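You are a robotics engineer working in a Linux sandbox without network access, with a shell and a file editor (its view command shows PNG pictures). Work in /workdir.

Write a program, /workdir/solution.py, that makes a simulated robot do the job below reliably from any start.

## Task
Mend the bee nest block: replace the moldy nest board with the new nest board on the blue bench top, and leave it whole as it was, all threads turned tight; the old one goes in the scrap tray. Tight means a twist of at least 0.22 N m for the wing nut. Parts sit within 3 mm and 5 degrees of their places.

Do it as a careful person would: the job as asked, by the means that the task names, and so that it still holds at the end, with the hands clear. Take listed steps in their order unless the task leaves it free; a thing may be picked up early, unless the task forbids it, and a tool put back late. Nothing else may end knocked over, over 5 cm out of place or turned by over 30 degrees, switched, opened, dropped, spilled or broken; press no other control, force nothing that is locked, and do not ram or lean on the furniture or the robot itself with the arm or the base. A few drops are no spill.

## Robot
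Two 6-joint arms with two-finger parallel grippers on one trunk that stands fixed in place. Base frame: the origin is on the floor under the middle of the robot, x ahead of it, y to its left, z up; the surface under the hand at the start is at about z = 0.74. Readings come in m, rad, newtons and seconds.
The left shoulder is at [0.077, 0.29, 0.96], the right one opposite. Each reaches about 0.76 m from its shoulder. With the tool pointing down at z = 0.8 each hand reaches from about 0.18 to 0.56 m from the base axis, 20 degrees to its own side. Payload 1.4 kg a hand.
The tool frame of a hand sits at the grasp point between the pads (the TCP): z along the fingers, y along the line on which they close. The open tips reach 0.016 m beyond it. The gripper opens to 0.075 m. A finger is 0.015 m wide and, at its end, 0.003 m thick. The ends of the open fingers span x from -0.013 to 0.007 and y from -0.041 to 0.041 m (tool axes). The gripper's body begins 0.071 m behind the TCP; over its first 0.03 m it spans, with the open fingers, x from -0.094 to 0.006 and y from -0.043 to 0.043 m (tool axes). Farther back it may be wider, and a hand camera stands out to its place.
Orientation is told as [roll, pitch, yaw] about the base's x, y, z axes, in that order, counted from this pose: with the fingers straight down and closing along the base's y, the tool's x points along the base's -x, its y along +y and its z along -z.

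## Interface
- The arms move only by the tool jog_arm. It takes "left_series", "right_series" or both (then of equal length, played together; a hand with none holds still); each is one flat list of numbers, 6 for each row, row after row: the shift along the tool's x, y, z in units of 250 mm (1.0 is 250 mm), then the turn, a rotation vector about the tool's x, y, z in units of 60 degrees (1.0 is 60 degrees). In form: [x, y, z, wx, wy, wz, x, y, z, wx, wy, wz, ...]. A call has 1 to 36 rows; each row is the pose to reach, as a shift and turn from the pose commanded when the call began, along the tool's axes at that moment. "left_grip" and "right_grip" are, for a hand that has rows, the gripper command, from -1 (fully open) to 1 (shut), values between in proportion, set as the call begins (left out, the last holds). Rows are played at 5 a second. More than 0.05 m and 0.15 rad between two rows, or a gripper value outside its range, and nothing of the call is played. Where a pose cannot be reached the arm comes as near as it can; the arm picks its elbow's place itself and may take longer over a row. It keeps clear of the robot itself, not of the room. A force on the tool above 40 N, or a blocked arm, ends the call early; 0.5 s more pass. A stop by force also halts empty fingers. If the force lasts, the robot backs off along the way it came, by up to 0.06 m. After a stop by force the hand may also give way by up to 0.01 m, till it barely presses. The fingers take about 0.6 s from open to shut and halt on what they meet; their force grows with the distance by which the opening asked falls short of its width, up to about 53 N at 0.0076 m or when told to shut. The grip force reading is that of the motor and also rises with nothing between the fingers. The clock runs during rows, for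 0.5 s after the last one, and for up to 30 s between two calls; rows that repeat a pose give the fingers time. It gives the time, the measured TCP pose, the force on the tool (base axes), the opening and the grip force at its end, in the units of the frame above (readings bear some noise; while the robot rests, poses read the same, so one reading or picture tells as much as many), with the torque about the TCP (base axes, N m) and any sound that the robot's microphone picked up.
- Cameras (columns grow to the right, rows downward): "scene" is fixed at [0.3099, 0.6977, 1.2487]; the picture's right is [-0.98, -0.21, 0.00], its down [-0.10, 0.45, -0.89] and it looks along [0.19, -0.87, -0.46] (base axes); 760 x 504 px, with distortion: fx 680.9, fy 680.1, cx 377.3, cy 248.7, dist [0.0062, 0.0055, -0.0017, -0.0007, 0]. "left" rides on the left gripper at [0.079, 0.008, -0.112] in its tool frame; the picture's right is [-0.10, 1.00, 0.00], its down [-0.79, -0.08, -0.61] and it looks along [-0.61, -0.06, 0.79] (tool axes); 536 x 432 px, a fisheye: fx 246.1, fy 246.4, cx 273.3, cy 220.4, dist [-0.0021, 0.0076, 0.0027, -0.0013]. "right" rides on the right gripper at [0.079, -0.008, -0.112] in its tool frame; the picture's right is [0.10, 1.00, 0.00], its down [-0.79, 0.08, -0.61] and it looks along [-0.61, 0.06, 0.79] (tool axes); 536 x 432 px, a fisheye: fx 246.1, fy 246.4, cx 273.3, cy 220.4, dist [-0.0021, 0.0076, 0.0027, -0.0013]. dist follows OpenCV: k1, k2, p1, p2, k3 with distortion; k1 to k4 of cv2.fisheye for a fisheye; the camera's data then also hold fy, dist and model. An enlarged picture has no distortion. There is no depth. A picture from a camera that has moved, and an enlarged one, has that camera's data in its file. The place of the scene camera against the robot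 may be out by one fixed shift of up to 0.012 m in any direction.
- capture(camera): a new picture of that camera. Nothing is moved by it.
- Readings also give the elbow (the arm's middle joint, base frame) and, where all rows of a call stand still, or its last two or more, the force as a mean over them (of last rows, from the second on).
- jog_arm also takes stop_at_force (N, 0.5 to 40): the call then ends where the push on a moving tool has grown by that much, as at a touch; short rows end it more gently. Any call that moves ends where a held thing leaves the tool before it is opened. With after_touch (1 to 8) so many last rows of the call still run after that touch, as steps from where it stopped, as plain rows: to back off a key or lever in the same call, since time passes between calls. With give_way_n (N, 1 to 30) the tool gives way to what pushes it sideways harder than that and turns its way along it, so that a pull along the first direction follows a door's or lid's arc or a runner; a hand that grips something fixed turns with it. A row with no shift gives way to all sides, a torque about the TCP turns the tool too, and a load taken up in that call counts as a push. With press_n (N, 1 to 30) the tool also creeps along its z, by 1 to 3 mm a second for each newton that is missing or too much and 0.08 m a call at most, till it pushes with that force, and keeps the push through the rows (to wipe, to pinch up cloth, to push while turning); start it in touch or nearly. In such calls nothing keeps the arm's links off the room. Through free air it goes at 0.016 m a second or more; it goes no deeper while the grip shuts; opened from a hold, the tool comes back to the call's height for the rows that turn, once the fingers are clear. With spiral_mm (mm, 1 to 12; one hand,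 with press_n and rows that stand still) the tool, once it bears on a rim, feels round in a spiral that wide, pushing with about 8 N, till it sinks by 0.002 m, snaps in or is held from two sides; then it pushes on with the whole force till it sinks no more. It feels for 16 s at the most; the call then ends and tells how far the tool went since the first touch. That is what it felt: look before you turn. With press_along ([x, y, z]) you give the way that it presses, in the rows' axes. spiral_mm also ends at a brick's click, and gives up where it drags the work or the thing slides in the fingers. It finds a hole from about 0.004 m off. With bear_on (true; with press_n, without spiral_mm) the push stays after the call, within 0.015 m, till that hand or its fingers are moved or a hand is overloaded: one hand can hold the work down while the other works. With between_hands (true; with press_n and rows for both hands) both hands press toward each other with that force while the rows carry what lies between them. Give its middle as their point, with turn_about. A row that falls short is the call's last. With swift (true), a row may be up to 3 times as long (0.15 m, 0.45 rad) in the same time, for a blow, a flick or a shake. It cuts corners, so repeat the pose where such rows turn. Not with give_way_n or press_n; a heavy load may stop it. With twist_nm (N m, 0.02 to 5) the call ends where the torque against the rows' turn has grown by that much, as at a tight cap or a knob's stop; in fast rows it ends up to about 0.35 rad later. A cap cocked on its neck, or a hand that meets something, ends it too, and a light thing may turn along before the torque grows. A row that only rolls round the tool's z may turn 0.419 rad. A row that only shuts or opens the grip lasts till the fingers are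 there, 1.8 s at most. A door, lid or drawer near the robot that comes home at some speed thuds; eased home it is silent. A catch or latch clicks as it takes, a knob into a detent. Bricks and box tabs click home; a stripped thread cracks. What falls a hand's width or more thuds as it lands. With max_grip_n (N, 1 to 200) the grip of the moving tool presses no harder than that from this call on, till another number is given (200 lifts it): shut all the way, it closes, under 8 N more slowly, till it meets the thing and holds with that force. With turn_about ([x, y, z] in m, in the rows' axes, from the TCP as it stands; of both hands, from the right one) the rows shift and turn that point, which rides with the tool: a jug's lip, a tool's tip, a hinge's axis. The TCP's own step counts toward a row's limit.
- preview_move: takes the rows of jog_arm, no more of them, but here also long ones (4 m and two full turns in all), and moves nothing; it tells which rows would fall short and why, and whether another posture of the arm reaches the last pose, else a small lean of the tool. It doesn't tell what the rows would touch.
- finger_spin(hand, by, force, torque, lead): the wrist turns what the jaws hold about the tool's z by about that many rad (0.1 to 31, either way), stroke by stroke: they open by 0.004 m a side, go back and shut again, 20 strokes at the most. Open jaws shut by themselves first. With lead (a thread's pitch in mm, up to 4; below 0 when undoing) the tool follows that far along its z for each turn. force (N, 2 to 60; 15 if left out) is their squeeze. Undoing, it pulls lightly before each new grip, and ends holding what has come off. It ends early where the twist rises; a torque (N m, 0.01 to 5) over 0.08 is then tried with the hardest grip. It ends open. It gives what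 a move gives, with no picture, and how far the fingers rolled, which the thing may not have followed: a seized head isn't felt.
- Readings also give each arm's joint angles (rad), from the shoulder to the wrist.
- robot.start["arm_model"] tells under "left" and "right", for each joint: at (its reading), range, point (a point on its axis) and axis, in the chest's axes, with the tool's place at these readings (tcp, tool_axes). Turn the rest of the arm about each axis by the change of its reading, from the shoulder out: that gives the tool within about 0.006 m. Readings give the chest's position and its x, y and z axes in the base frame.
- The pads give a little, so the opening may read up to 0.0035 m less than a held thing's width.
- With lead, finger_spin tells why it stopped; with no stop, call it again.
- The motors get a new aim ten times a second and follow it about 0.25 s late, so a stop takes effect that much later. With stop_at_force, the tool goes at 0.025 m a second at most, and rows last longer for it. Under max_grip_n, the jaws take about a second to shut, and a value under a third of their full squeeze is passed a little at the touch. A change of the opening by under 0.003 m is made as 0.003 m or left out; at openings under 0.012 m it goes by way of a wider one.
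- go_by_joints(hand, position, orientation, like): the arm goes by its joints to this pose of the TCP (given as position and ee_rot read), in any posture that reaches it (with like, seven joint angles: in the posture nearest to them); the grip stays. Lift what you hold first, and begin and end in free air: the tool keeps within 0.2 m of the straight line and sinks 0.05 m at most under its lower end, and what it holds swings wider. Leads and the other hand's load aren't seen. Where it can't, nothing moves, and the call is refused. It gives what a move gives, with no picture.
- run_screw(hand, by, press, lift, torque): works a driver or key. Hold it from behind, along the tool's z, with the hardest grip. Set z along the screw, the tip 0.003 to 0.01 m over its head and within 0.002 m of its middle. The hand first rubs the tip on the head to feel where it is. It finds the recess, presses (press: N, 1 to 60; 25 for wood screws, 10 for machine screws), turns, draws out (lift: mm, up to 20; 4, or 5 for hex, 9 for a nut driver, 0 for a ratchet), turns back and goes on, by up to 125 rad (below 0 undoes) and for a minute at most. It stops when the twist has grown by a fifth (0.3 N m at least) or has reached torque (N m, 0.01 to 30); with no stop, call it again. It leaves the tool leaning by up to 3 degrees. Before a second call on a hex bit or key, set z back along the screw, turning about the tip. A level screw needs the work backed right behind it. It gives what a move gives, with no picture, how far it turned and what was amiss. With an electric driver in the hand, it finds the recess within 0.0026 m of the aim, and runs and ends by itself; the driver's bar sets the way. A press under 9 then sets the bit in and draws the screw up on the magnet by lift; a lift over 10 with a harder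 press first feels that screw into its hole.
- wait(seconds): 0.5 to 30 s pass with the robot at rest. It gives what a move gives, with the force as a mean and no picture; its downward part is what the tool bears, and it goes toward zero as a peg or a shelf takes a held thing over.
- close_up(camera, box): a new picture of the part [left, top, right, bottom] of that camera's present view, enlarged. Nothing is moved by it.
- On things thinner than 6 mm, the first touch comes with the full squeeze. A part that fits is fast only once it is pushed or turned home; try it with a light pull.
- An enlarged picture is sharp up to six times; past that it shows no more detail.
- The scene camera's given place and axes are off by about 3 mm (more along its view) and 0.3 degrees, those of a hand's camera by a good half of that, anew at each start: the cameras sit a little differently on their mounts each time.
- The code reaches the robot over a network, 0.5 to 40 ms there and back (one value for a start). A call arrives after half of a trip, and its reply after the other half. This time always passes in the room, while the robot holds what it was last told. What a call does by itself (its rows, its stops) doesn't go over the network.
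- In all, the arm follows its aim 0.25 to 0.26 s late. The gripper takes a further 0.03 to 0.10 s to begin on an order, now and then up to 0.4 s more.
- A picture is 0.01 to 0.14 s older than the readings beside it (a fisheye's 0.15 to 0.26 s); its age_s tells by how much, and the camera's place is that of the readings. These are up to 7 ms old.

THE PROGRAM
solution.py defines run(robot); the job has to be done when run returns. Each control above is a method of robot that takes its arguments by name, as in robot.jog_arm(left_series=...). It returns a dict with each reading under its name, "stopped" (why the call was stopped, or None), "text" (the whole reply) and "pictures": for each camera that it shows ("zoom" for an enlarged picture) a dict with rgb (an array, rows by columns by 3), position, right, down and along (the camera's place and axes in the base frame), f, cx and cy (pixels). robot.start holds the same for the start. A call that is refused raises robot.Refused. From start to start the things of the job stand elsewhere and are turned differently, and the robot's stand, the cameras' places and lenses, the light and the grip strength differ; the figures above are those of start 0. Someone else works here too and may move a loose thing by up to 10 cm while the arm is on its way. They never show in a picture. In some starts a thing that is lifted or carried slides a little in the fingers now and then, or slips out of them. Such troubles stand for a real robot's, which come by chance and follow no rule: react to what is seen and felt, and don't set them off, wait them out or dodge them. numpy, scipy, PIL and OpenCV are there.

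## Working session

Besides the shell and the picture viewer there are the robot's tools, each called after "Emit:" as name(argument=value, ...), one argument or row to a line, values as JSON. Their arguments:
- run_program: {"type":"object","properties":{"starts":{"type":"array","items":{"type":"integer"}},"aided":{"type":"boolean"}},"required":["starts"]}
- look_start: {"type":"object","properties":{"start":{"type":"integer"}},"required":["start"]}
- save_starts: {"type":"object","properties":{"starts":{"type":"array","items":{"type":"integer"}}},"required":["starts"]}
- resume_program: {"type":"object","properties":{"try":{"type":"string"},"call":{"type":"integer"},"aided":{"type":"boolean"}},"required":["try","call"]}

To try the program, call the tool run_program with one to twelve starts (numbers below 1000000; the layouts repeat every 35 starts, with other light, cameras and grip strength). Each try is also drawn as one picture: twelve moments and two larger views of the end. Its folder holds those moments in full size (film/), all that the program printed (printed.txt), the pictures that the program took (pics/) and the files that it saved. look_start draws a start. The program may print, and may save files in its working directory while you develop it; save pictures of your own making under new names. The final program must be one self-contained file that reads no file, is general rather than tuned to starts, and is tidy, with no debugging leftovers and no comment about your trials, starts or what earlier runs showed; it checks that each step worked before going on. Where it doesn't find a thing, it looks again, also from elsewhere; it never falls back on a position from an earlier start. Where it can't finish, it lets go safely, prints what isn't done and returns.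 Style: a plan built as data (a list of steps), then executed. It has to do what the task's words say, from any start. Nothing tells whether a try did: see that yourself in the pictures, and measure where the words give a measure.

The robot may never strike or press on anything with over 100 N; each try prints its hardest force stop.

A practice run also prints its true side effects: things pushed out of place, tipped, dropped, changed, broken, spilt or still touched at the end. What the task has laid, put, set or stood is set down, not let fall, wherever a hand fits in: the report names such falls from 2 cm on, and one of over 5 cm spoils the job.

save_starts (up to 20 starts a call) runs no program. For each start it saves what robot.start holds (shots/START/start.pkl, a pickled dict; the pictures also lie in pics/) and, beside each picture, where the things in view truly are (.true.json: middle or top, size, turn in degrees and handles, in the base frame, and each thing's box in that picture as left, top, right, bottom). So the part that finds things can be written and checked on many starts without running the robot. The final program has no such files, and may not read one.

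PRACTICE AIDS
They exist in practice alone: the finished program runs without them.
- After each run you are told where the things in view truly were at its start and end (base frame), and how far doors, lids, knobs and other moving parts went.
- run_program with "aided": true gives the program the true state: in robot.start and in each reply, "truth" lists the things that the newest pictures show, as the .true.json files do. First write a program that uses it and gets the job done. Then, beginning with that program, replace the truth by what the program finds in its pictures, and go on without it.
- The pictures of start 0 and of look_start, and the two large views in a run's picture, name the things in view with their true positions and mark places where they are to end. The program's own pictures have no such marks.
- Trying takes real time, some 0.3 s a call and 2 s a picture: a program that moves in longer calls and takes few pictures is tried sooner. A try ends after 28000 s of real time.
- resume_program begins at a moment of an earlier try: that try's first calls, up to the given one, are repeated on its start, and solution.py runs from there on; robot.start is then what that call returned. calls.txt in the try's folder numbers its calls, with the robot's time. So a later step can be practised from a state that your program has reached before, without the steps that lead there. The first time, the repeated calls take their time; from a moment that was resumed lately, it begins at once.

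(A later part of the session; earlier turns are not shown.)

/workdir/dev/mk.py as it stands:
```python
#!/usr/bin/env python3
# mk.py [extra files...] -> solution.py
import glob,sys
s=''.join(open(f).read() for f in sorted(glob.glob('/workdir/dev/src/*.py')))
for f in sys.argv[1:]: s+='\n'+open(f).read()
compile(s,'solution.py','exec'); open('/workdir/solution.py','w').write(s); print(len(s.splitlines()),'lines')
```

Emit:
run_program(
  starts=[224,0,5,9,16,18],
)

```text
start 224: the program ran to its end; ended at 1475 s after 903 calls; force stops 0; side effects: none; picture: runs/044_start224/film.png
truly, at the start (base frame, m): nest board middle [0.505, 0.085, 0.769], turned -30.0 degrees; nest board middle [0.505, 0.085, 0.784], turned -30.0 degrees; nest board middle [0.451, 0.322, 0.747], turned 76.0 degrees; nest board middle [0.505, 0.085, 0.814], turned -30.0 degrees; nest board middle [0.505, 0.085, 0.829], turned -30.0 degrees; roof board middle [0.505, 0.085, 0.845], turned -30.0 degrees; wing nut middle [0.476, 0.035, 0.862], turned -30.0 degrees; wing nut middle [0.534, 0.135, 0.862], turned -30.0 degrees; moldy nest board middle [0.505, 0.085, 0.799], turned -30.0 degrees; scrap tray top [0.537, -0.199, 0.744], turned -92.0 degrees; nest block foot middle [0.505, 0.085, 0.804], turned -30.0 degrees; escape cone middle [0.37, -0.35, 0.766], turned -90.0 degrees; scrap tray middle [0.537, -0.199, 0.751], turned -92.0 degrees
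truly, at the end (base frame, m): nest board middle [0.505, 0.084, 0.769], turned -30.0 degrees; nest board middle [0.505, 0.084, 0.784], turned -30.0 degrees; nest board middle [0.505, 0.084, 0.799], turned 150.0 degrees; nest board middle [0.505, 0.084, 0.814], turned -30.0 degrees; nest board middle [0.505, 0.084, 0.829], turned -30.0 degrees; roof board middle [0.505, 0.084, 0.844], turned -30.0 degrees; wing nut middle [0.477, 0.033, 0.862], turned 34.0 degrees; wing nut middle [0.534, 0.134, 0.862], turned 56.0 degrees; moldy nest board middle [0.535, -0.198, 0.751], turned -92.0 degrees; scrap tray top [0.537, -0.199, 0.744], turned -92.0 degrees; escape cone middle [0.37, -0.42, 0.766], turned -90.0 degrees; escape cone middle [0.37, -0.35, 0.766], turned -90.0 degrees; short batten middle [0.557, -0.43, 0.749], turned 0.0 degrees; long batten middle [0.347, -0.735, 0.749], turned -90.0 degrees; short batten middle [0.557, -0.377, 0.749], turned 0.0 degrees; mini hive roof middle [0.42, 0.7, 0.755], turned -90.0 degrees
903 1475s The nest block is mended.
903 1475s end real 2609 s

start 0: the program ran to its end; ended at 255 s after 167 calls; force stops 0; side effects: none; picture: runs/044_start0/film.png
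truly, at the start (base frame, m): nest board middle [0.455, 0.035, 0.769], turned -30.0 degrees; nest board middle [0.455, 0.035, 0.784], turned -30.0 degrees; nest board middle [0.565, 0.191, 0.747], turned -88.0 degrees; nest board middle [0.455, 0.035, 0.814], turned -30.0 degrees; nest board middle [0.455, 0.035, 0.829], turned -30.0 degrees; roof board middle [0.455, 0.035, 0.845], turned -30.0 degrees; wing nut middle [0.426, -0.015, 0.862], turned -30.0 degrees; wing nut middle [0.484, 0.085, 0.862], turned -30.0 degrees; moldy nest board middle [0.455, 0.035, 0.799], turned -30.0 degrees; scrap tray top [0.561, -0.2, 0.744], turned -118.0 degrees; nest block foot middle [0.455, 0.035, 0.804], turned -30.0 degrees; escape cone middle [0.32, -0.4, 0.766], turned -90.0 degrees; scrap tray middle [0.561, -0.2, 0.751], turned -118.0 degrees; escape cone middle [0.32, -0.47, 0.766], turned -90.0 degrees
truly, at the end (base frame, m): nest board middle [0.455, 0.034, 0.769], turned -30.0 degrees; nest board middle [0.455, 0.034, 0.784], turned -30.0 degrees; nest board middle [0.565, 0.191, 0.747], turned -88.0 degrees; nest board middle [0.455, 0.034, 0.814], turned -30.0 degrees; nest board middle [0.455, 0.034, 0.829], turned -30.0 degrees; roof board middle [0.455, 0.034, 0.845], turned -30.0 degrees; wing nut middle [0.426, -0.016, 0.862], turned -83.0 degrees; wing nut middle [0.485, 0.084, 0.862], turned -88.0 degrees; moldy nest board middle [0.455, 0.034, 0.799], turned -30.0 degrees; scrap tray top [0.561, -0.2, 0.744], turned -118.0 degrees; escape cone middle [0.32, -0.4, 0.766], turned -90.0 degrees; escape cone middle [0.32, -0.47, 0.766], turned -90.0 degrees; mini hive roof middle [0.37, 0.65, 0.755], turned -90.0 degrees; short batten middle [0.507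, -0.427, 0.749], turned 0.0 degrees; short batten middle [0.507, -0.48, 0.749], turned 0.0 degrees; frame feeder middle [0.55, 0.532, 0.795], turned -90.0 degrees
167 255s end real 480 s

start 5: the program ran to its end; ended at 288 s after 198 calls; force stops 0; side effects: none; picture: runs/044_start5/film.png
truly, at the start (base frame, m): nest board middle [0.505, 0.085, 0.769], turned -30.0 degrees; nest board middle [0.505, 0.085, 0.784], turned -30.0 degrees; nest board middle [0.509, 0.301, 0.747], turned 117.0 degrees; nest board middle [0.505, 0.085, 0.814], turned -30.0 degrees; nest board middle [0.505, 0.085, 0.829], turned -30.0 degrees; roof board middle [0.505, 0.085, 0.845], turned -30.0 degrees; wing nut middle [0.476, 0.035, 0.862], turned -30.0 degrees; wing nut middle [0.534, 0.135, 0.862], turned -30.0 degrees; moldy nest board middle [0.505, 0.085, 0.799], turned -30.0 degrees; scrap tray top [0.454, -0.112, 0.744], turned -95.0 degrees; scrap tray middle [0.454, -0.112, 0.751], turned -95.0 degrees; nest block foot middle [0.505, 0.085, 0.804], turned -30.0 degrees; escape cone middle [0.37, -0.35, 0.766], turned -90.0 degrees
truly, at the end (base frame, m): nest board middle [0.504, 0.086, 0.769], turned -30.0 degrees; nest board middle [0.504, 0.086, 0.784], turned -30.0 degrees; nest board middle [0.509, 0.301, 0.747], turned 117.0 degrees; nest board middle [0.504, 0.086, 0.814], turned -30.0 degrees; nest board middle [0.504, 0.086, 0.829], turned -30.0 degrees; roof board middle [0.504, 0.086, 0.845], turned -30.0 degrees; wing nut middle [0.475, 0.035, 0.862], turned -81.0 degrees; wing nut middle [0.533, 0.136, 0.862], turned -91.0 degrees; moldy nest board middle [0.504, 0.086, 0.799], turned -30.0 degrees; scrap tray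 top [0.454, -0.112, 0.744], turned -95.0 degrees; escape cone middle [0.37, -0.42, 0.766], turned -90.0 degrees; escape cone middle [0.37, -0.35, 0.766], turned -90.0 degrees; long batten middle [0.347, -0.735, 0.749], turned -90.0 degrees; mini hive roof middle [0.42, 0.7, 0.755], turned -90.0 degrees; short batten middle [0.557, -0.43, 0.749], turned 0.0 degrees; short batten middle [0.557, -0.377, 0.749], turned 0.0 degrees
198 288s end real 588 s

start 9: the program ran to its end; ended at 238 s after 181 calls; force stops 0; side effects: none; picture: runs/044_start9/film.png
truly, at the start (base frame, m): nest board middle [0.455, 0.085, 0.769], turned -30.0 degrees; nest board middle [0.455, 0.085, 0.784], turned -30.0 degrees; nest board middle [0.486, 0.276, 0.747], turned 116.0 degrees; nest board middle [0.455, 0.085, 0.814], turned -30.0 degrees; nest board middle [0.455, 0.085, 0.829], turned -30.0 degrees; roof board middle [0.455, 0.085, 0.845], turned -30.0 degrees; wing nut middle [0.426, 0.035, 0.862], turned -30.0 degrees; wing nut middle [0.484, 0.135, 0.862], turned -30.0 degrees; moldy nest board middle [0.455, 0.085, 0.799], turned -30.0 degrees; scrap tray top [0.422, -0.178, 0.744], turned -86.0 degrees; nest block foot middle [0.455, 0.085, 0.804], turned -30.0 degrees; scrap tray middle [0.422, -0.178, 0.751], turned -86.0 degrees; escape cone middle [0.32, -0.35, 0.766], turned -90.0 degrees; escape cone middle [0.32, -0.42, 0.766], turned -90.0 degrees
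truly, at the end (base frame, m): nest board middle [0.454, 0.085, 0.769], turned -30.0 degrees; nest board middle [0.454, 0.085, 0.784], turned -30.0 degrees; nest board middle [0.486, 0.276, 0.747], turned 116.0 degrees; nest board middle [0.454, 0.085, 0.814], turned -30.0 degrees; nest board middle [0.454, 0.085, 0.829], turned -30.0 degrees; roof board middle [0.454, 0.085, 0.845], turned -30.0 degrees; wing nut middle [0.425, 0.035, 0.862], turned -85.0 degrees; wing nut middle [0.483, 0.135, 0.862], turned -91.0 degrees; moldy nest board middle [0.454, 0.085, 0.799], turned -30.0 degrees; scrap tray top [0.422, -0.178, 0.744], turned -86.0 degrees; escape cone middle [0.32, -0.42, 0.766], turned -90.0 degrees; escape cone middle [0.32, -0.35, 0.766], turned -90.0 degrees; short batten middle [0.507, -0.43, 0.749], turned 0.0 degrees; short batten middle [0.507, -0.377, 0.749], turned 0.0 degrees; scrap tray middle [0.422, -0.178, 0.751], turned -86.0 degrees; long batten middle [0.297, -0.735, 0.749], turned -90.0 degrees
181 238s end real 470 s

start 16: the program ran to its end; ended at 293 s after 218 calls; force stops 0; side effects: none; picture: runs/044_start16/film.png
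truly, at the start (base frame, m): nest board middle [0.505, 0.135, 0.769], turned -30.0 degrees; nest board middle [0.505, 0.135, 0.784], turned -30.0 degrees; nest board middle [0.605, 0.367, 0.747], turned -86.0 degrees; nest board middle [0.505, 0.135, 0.814], turned -30.0 degrees; nest board middle [0.505, 0.135, 0.829], turned -30.0 degrees; roof board middle [0.505, 0.135, 0.845], turned -30.0 degrees; wing nut middle [0.476, 0.085, 0.862], turned -30.0 degrees; wing nut middle [0.534, 0.185, 0.862], turned -30.0 degrees; moldy nest board middle [0.505, 0.135, 0.799], turned -30.0 degrees; scrap tray top [0.469, -0.144, 0.744], turned -68.0 degrees; nest block foot middle [0.505, 0.135, 0.804], turned -30.0 degrees; scrap tray middle [0.469, -0.144, 0.751], turned -68.0 degrees; escape cone middle [0.37, -0.3, 0.766], turned -90.0 degrees; escape cone middle [0.37, -0.37, 0.766], turned -90.0 degrees
truly, at the end (base frame, m): nest board middle [0.505, 0.136, 0.769], turned -30.0 degrees; nest board middle [0.505, 0.136, 0.784], turned -30.0 degrees; nest board middle [0.605, 0.367, 0.747], turned -86.0 degrees; nest board middle [0.505, 0.136, 0.814], turned -30.0 degrees; nest board middle [0.505, 0.136, 0.829], turned -30.0 degrees; roof board middle [0.505, 0.136, 0.845], turned -30.0 degrees; wing nut middle [0.477, 0.086, 0.862], turned -79.0 degrees; wing nut middle [0.534, 0.186, 0.862], turned -88.0 degrees; moldy nest board middle [0.505, 0.136, 0.799], turned -30.0 degrees; scrap tray top [0.469, -0.144, 0.744], turned -68.0 degrees; escape cone middle [0.37, -0.37, 0.766], turned -90.0 degrees; escape cone middle [0.37, -0.3, 0.766], turned -90.0 degrees; long batten middle [0.347, -0.685, 0.749], turned -90.0 degrees; long batten middle [0.4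, -0.685, 0.749], turned -90.0 degrees; short batten middle [0.557, -0.38, 0.749], turned 0.0 degrees; short batten middle [0.557, -0.327, 0.749], turned 0.0 degrees
218 293s end real 624 s

start 18: the program ran to its end; ended at 302 s after 221 calls; force stops 0; side effects: none; picture: runs/044_start18/film.png
truly, at the start (base frame, m): nest board middle [0.505, 0.135, 0.769], turned -30.0 degrees; nest board middle [0.505, 0.135, 0.784], turned -30.0 degrees; nest board middle [0.458, 0.361, 0.747], turned 8.0 degrees; nest board middle [0.505, 0.135, 0.814], turned -30.0 degrees; nest board middle [0.505, 0.135, 0.829], turned -30.0 degrees; roof board middle [0.505, 0.135, 0.845], turned -30.0 degrees; wing nut middle [0.476, 0.085, 0.862], turned -30.0 degrees; wing nut middle [0.534, 0.185, 0.862], turned -30.0 degrees; moldy nest board middle [0.505, 0.135, 0.799], turned -30.0 degrees; scrap tray top [0.478, -0.116, 0.744], turned -109.0 degrees; scrap tray middle [0.478, -0.116, 0.751], turned -109.0 degrees; nest block foot middle [0.505, 0.135, 0.804], turned -30.0 degrees; escape cone middle [0.37, -0.3, 0.766], turned -90.0 degrees; escape cone middle [0.37, -0.37, 0.766], turned -90.0 degrees
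truly, at the end (base frame, m): nest board middle [0.505, 0.136, 0.769], turned -30.0 degrees; nest board middle [0.505, 0.136, 0.784], turned -30.0 degrees; nest board middle [0.458, 0.361, 0.747], turned 8.0 degrees; nest board middle [0.505, 0.136, 0.814], turned -30.0 degrees; nest board middle [0.505, 0.136, 0.829], turned -30.0 degrees; roof board middle [0.505, 0.136, 0.845], turned -30.0 degrees; wing nut middle [0.476, 0.086, 0.862], turned -82.0 degrees; wing nut middle [0.534, 0.186, 0.862], turned -89.0 degrees; moldy nest board middle [0.505, 0.136, 0.799], turned -30.0 degrees; scrap tray top [0.478, -0.116, 0.744], turned -109.0 degrees; escape cone middle [0.37, -0.37, 0.766], turned -90.0 degrees; escape cone middle [0.37, -0.3, 0.766], turned -90.0 degrees; long batten middle [0.347, -0.685, 0.749], turned -90.0 degrees; long batten middle [0.4, -0.685, 0.749], turned -90.0 degrees; short batten middle [0.557, -0.38, 0.749], turned 0.0 degrees; short batten middle [0.557, -0.327, 0.749], turned 0.0 degrees
221 302s end real 624 s
```

```bash
cd /workdir/runs; for s in 0 5 9 16 18; do echo == $s; grep "##\|STOP\|SOUND\|spot? the block\|EXC" 044_start$s/log.txt | sed -n '4,$p' | cut -c1-120; done; echo; grep "##\|STOP\|SOUND" 044_start224/log.txt | grep -v "done:" | cut -c1-160; grep -n "turn .*push\|nut rise" 044_start224/log.txt | awk '/push -12|TWIST/' | head -70 | cut -c1-130
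```

```text
== 0
  20   20.3  spot? the block right True (452.8 29.8 740.0 | 59.3 t0.0) 
  20   20.3 ## done: find the things on the bench
  23   24.6  spot? the block right True (452.7 29.7 740.0 | 59.2 t0.0) 
  25   24.6 ## done: tell which board is moldy
  28   32.1 ## done: note where the block stands
  28   32.1 ## done: near
  46   60.8 ## done: spin 2
  72   99.6 ## done: tighten 1
 104  154.0 ## done: spin 1
 125  185.6 ## done: tighten 2
 143  211.7 ## done: tighten 1
 164  249.7 ## done: return
 167  255.0 ## done: take the hands away
 167  255.0 ## end real 480 s
== 5
  20   21.7  spot? the block right True (504.1 98.5 740.0 | 61.9 t0.0) 
  20   21.7 ## done: find the things on the bench
  23   25.9  spot? the block right True (504.0 98.5 740.0 | 61.9 t0.0) 
  25   25.9 ## done: tell which board is moldy
  27   29.3 ## done: note where the block stands
  44   57.5 ## done: near
  58   77.0 ## done: spin 2
  81  107.5 ## done: tighten 1
  97  131.3 ## done: spin 1
 100  133.6 ## trying to tighten 2: the block is not where it was
 106  137.3  spot? the block left True (457.6 165.9 740.0 | -10.1 t0.0) 
 141  190.5 ## done: tighten 2
 155  208.0 ## done: tighten 1
 195  282.1 ## done: return
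 198  287.9 ## done: take the hands away
 198  287.9 ## end real 588 s
== 9
  20   20.8  spot? the block right True (453.8 84.4 740.0 | 59.9 t0.0) 
  20   20.8 ## done: find the things on the bench
  23   25.1  spot? the block right True (453.8 84.4 740.0 | 59.9 t0.0) 
  27   31.9  spot? the block left True (453.7 84.5 740.0 | 59.9 t0.0) 
  29   31.9 ## done: tell which board is moldy
  31   34.8 ## done: note where the block stands
  31   34.8 ## done: near
  45   54.1 ## done: spin 2
  67   83.0 ## done: tighten 1
  85  109.8 ## done: spin 1
  88  112.1 ## trying to tighten 2: the block is not where it was
  94  115.9  spot? the block left True (427.8 143.0 740.0 | -15.0 t0.0) 
 129  169.3 ## done: tighten 2
 144  187.7 ## done: tighten 1
 178  233.2 ## done: return
 181  238.1 ## done: take the hands away
 181  238.1 ## end real 470 s
== 16
  24   23.4  spot? the block right True (490.6 143.1 740.0 | 60.9 t0.0) 
  24   23.4 ## done: find the things on the bench
  27   27.6  spot? the block right True (490.6 142.8 740.0 | 60.9 t0.0) 
  29   27.6 ## done: tell which board is moldy
  32   34.7 ## done: note where the block stands
  47   56.2 ## done: near
  61   76.2 ## done: spin 2
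  85  108.6 ## done: tighten 1
 103  136.5 ## done: spin 1
 106  138.8 ## trying to tighten 2: the block is not where it was
 112  142.7  spot? the block left True (445.2 193.7 740.0 | -9.8 t0.0) 
 148  198.2 ## done: tighten 2
 163  217.6 ## done: tighten 1
 215  288.1 ## done: return
 218  293.0 ## done: take the hands away
 218  293.0 ## end real 624 s
== 18
  20   21.7  spot? the block right True (505.1 131.7 740.0 | 59.6 t0.0) 
  20   21.7 ## done: find the things on the bench
  23   26.0  spot? the block right True (505.0 131.5 740.0 | 59.6 t0.0) 
  25   26.0 ## done: tell which board is moldy
  28   32.5 ## done: note where the block stands
  45   56.4 ## done: near
  60   77.7 ## done: spin 2
  85  111.2 ## done: tighten 1
 102  137.6 ## done: spin 1
 105  139.8 ## trying to tighten 2: the block is not where it was
 111  143.7  spot? the block left True (463.8 174.2 740.0 | -5.1 t0.0) 
 148  199.0 ## done: tighten 2
 162  217.8 ## done: tighten 1
 218  297.4 ## done: return
 221  301.9 ## done: take the hands away
 221  301.9 ## end real 624 s

 339  585.7 ## trying to put the new nest board on the block: the new nest board is not where it was
 595  982.5 STOP stopped in row 29 (left hand): the torque grew by the amount asked; the commanded pose is now the measured one
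 697 1170.4 STOP stopped in row 26 (left hand): the torque grew by the amount asked; the commanded pose is now the measured one
 903 1475.1 ## The nest block is mended.
 903 1475.1 ## end real 2609 s
736: 589  965.8   turn 90 -> -89 push -12 T 0.07 w 11.7 err [-1.9 -0.9 -1.7 -4.  12.  -0. ] 
745: 595  982.5   turn 90 -> -26 push -12 T -0.01 w 11.7 err [-1.7  0.4 -0.9 -5.6 10.5  0. ] TWIST
882: 697 1170.4   turn 90 -> -17 push -12 T -0.09 w 11.7 err [ -0.1  -0.3   0.8 -10.    6.6  -0. ] TWIST
905: 711 1187.0   turn -8 -> -12 push -12 T 0.12 w 11.7 err [ 0.3 -0.8 -1.6 -0.4  3.8  0. ] 
906: 712 1188.3   turn -12 -> -16 push -12 T 0.11 w 11.7 err [ 0.  -0.3 -1.8 -3.5 -1.9 -0. ] 
907: 713 1189.7   turn -16 -> -21 push -12 T 0.06 w 11.7 err [ 0.1 -0.9 -1.4 -6.4  1.8 -0. ] 
908: 714 1191.2   turn -21 -> -30 push -12 T 0.19 w 11.4 err [ 0.3 -1.5 -1.1 -6.6 -0.1 -0. ] 
909: 715 1192.7   turn -30 -> -40 push -12 T 0.27 w 11.7 err [ 0.  -1.6 -0.9 -9.2  2.1 -0. ] 
910: 716 1194.2   turn -40 -> -50 push -12 T 0.26 w 11.7 err [-0.3 -1.7 -1.  -9.4  2.9 -0. ] 
911: 717 1196.0   turn -50 -> -59 push -12 T 0.29 w 11.7 err [-1.1 -1.6 -1.9 -8.4 10.6 -0. ] 
912: 718 1197.5   turn -59 -> -63 push -12 T 0.33 w 11.7 err [ -0.9  -1.7  -1.  -10.3   6.3  -0. ] 
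913: 719 1199.0   turn -63 -> -67 push -12 T 0.26 w 11.7 err [ -0.8  -1.9  -0.9 -11.5   5.6  -0. ] 
914: 720 1200.7   turn -67 -> -77 push -12 T 0.30 w 11.7 err [ -1.3  -1.9  -0.9 -11.5   7.8  -0. ] 
915: 721 1202.3   turn -77 -> -81 push -12 T 0.31 w 11.7 err [ -1.4  -1.9  -0.9 -12.7   8.1  -0. ] 
916: 722 1203.8   turn -81 -> -85 push -12 T 0.33 w 11.7 err [ -1.9  -1.4  -2.  -10.   12.3  -0.1] 
917: 723 1205.3   turn -85 -> -89 push -12 T 0.41 w 11.7 err [-2.5 -0.9 -1.9 -8.2 14.1 -0.1] 
918: 724 1206.8   turn -89 -> -93 push -12 T 0.36 w 11.7 err [-2.  -1.  -1.5 -8.6 11.8 -0. ] 
926: 730 1216.0   turn 87 -> 84 push -12 T 0.35 w 11.7 err [-0.3 -0.  -1.8  0.8  2.9 -0. ] 
927: 731 1217.5   turn 84 -> 81 push -12 T 0.38 w 11.7 err [-0.1  0.2 -1.5  1.4  2.7 -0. ] 
928: 732 1219.0   turn 81 -> 77 push -12 T 0.37 w 11.7 err [-0.4  0.5 -2.3  0.9  1.6 -0. ] 
929: 733 1220.5   turn 77 -> 73 push -12 T 0.40 w 11.7 err [-0.6  0.3 -2.2  2.2  6.1 -0. ] 
930: 734 1222.0   turn 73 -> 69 push -12 T 0.35 w 11.7 err [-0.5 -0.  -2.4 -0.5  2.1 -0. ] 
931: 735 1223.6   turn 69 -> 65 push -12 T 0.42 w 11.7 err [-0.3  0.1 -2.2  1.5  5.  -0. ] 
932: 736 1225.1   turn 65 -> 61 push -12 T 0.44 w 11.7 err [-0.6  0.1 -2.3 -0.3  1.8 -0. ] 
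954: 748 1239.2   turn -2 -> -6 push -12 T 0.10 w 11.7 err [-1.4  0.6 -2.  -0.6  8.8  0. ] 
955: 749 1240.5   turn -6 -> -10 push -12 T 0.12 w 11.7 err [-1.3  0.5 -2.1  0.1  7.7  0. ] 
956: 750 1241.9   turn -10 -> -14 push -12 T 0.05 w 11.7 err [-1.4  0.6 -2.2 -1.8  8.3  0. ] 
957: 751 1243.4   turn -14 -> -24 push -12 T 0.19 w 11.4 err [-1.3  0.9 -2.2 -2.9  9.2  0. ] 
958: 752 1244.9   turn -24 -> -34 push -12 T 0.17 w 11.4 err [-1.2  0.5 -2.4 -5.   6.4 -0. ] 
959: 753 1246.4   turn -34 -> -44 push -12 T 0.16 w 11.7 err [-1.3  0.8 -2.6 -4.6  9.9 -0. ] 
960: 754 1248.0   turn -44 -> -53 push -12 T 0.23 w 11.7 err [-1.1  0.7 -2.9 -2.   9.6 -0. ] 
961: 755 1249.5   turn -53 -> -63 push -12 T 0.24 w 11.7 err [-0.7  0.  -2.6 -2.4  9.7 -0. ] 
962: 756 1251.2   turn -63 -> -73 push -12 T 0.26 w 11.7 err [-1.8 -0.1 -2.6 -4.8  7.4 -0. ] 
963: 757 1252.9   turn -73 -> -83 push -12 T 0.28 w 11.7 err [-2.5 -0.  -3.1 -4.8  9.6 -0. ] 
964: 758 1254.2   turn -83 -> -87 push -12 T 0.27 w 11.7 err [-2.2  0.1 -3.2 -5.4  7.6 -0. ] 
972: 764 1263.2   turn 90 -> 87 push -12 T 0.29 w 11.7 err [-0.3  0.8 -1.9  8.   8.8  0. ] 
973: 765 1264.7   turn 87 -> 83 push -12 T 0.30 w 11.7 err [-0.6  0.2 -2.   6.1  5.7  0. ] 
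974: 766 1266.2   turn 83 -> 79 push -12 T 0.32 w 11.7 err [-0.4  0.4 -2.   5.2  5.9 -0. ] 
975: 767 1267.8   turn 79 -> 75 push -12 T 0.33 w 11.7 err [-0.5  0.6 -1.8  5.   6.5 -0. ] 
976: 768 1269.3   turn 75 -> 71 push -12 T 0.34 w 11.7 err [-0.5  0.6 -1.7  3.4  4.2 -0. ] 
977: 769 1270.8   turn 71 -> 67 push -12 T 0.37 w 11.7 err [-0.3  0.5 -1.8  6.1  8.4 -0. ] 
978: 770 1272.3   turn 67 -> 63 push -12 T 0.39 w 11.7 err [-0.2  0.5 -1.7  5.2  7.4 -0. ] 
979: 771 1273.8   turn 63 -> 59 push -12 T 0.41 w 11.7 err [-0.4  0.3 -1.7  3.7  7.2 -0. ] 
980: 772 1275.4   turn 59 -> 56 push -12 T 0.42 w 11.7 err [-0.5  0.1 -1.8  3.1  8.2 -0. ] 
1001: 783 1287.7   turn 79 -> 75 push -12 T 0.09 w 11.7 err [-0.8  0.9 -1.   4.4  4.7  0. ] 
1002: 784 1289.0   turn 75 -> 71 push -12 T 0.08 w 11.7 err [-0.5  1.1 -1.   2.5 -1.1  0. ] 
1003: 785 1290.3   turn 71 -> 67 push -12 T 0.09 w 11.4 err [-0.4  0.5 -1.5  3.5  8.5 -0. ] 
1004: 786 1291.8   turn 67 -> 59 push -12 T 0.36 w 11.7 err [-0.9  0.2 -0.9 -0.4  6.  -0. ] 
1005: 787 1293.4   turn 59 -> 55 push -12 T 0.47 w 11.7 err [-0.8 -0.5 -1.5 -3.3  3.8  0. ] 
1006: 788 1294.9   turn 55 -> 51 push -12 T 0.46 w 11.7 err [-0.7 -0.6 -1.2 -3.9  3.3  0. ] 
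1047: 815 1328.7   turn 80 -> 75 push -12 T 0.14 w 11.7 err [-0.3  0.8 -1.4  4.5  3.1  0. ] 
1048: 816 1330.0   turn 75 -> 71 push -12 T 0.11 w 11.7 err [-0.2  0.7 -1.5  4.6  2.9  0. ] 
1049: 817 1331.4   turn 71 -> 67 push -12 T 0.12 w 11.4 err [ 0.1  0.5 -1.6  5.9  5.6 -0. ] 
1050: 818 1332.9   turn 67 -> 59 push -12 T 0.38 w 11.7 err [-0.3  0.1 -1.7  0.1  8.5 -0. ] 
1051: 819 1334.4   turn 59 -> 56 push -12 T 0.39 w 11.7 err [-0.4 -0.2 -1.6  2.2  9.5 -0. ] 
1052: 820 1336.0   turn 56 -> 52 push -12 T 0.38 w 11.7 err [-0.5 -0.2 -1.6  0.2  6.7 -0. ] 
1053: 821 1337.5   turn 52 -> 48 push -12 T 0.45 w 11.7 err [-0.9 -0.3 -1.7 -1.9  6.7  0. ] 
```

```bash
cd /workdir/dev; python3 mk.py; awk 'length>120' src/*.py; python3 -m pyflakes ../solution.py 2>&1 | head; cp ../solution.py solution_v11.py; cp -r src src_bak11
```

```text
2200 lines
python3.13: No module named pyflakes
```

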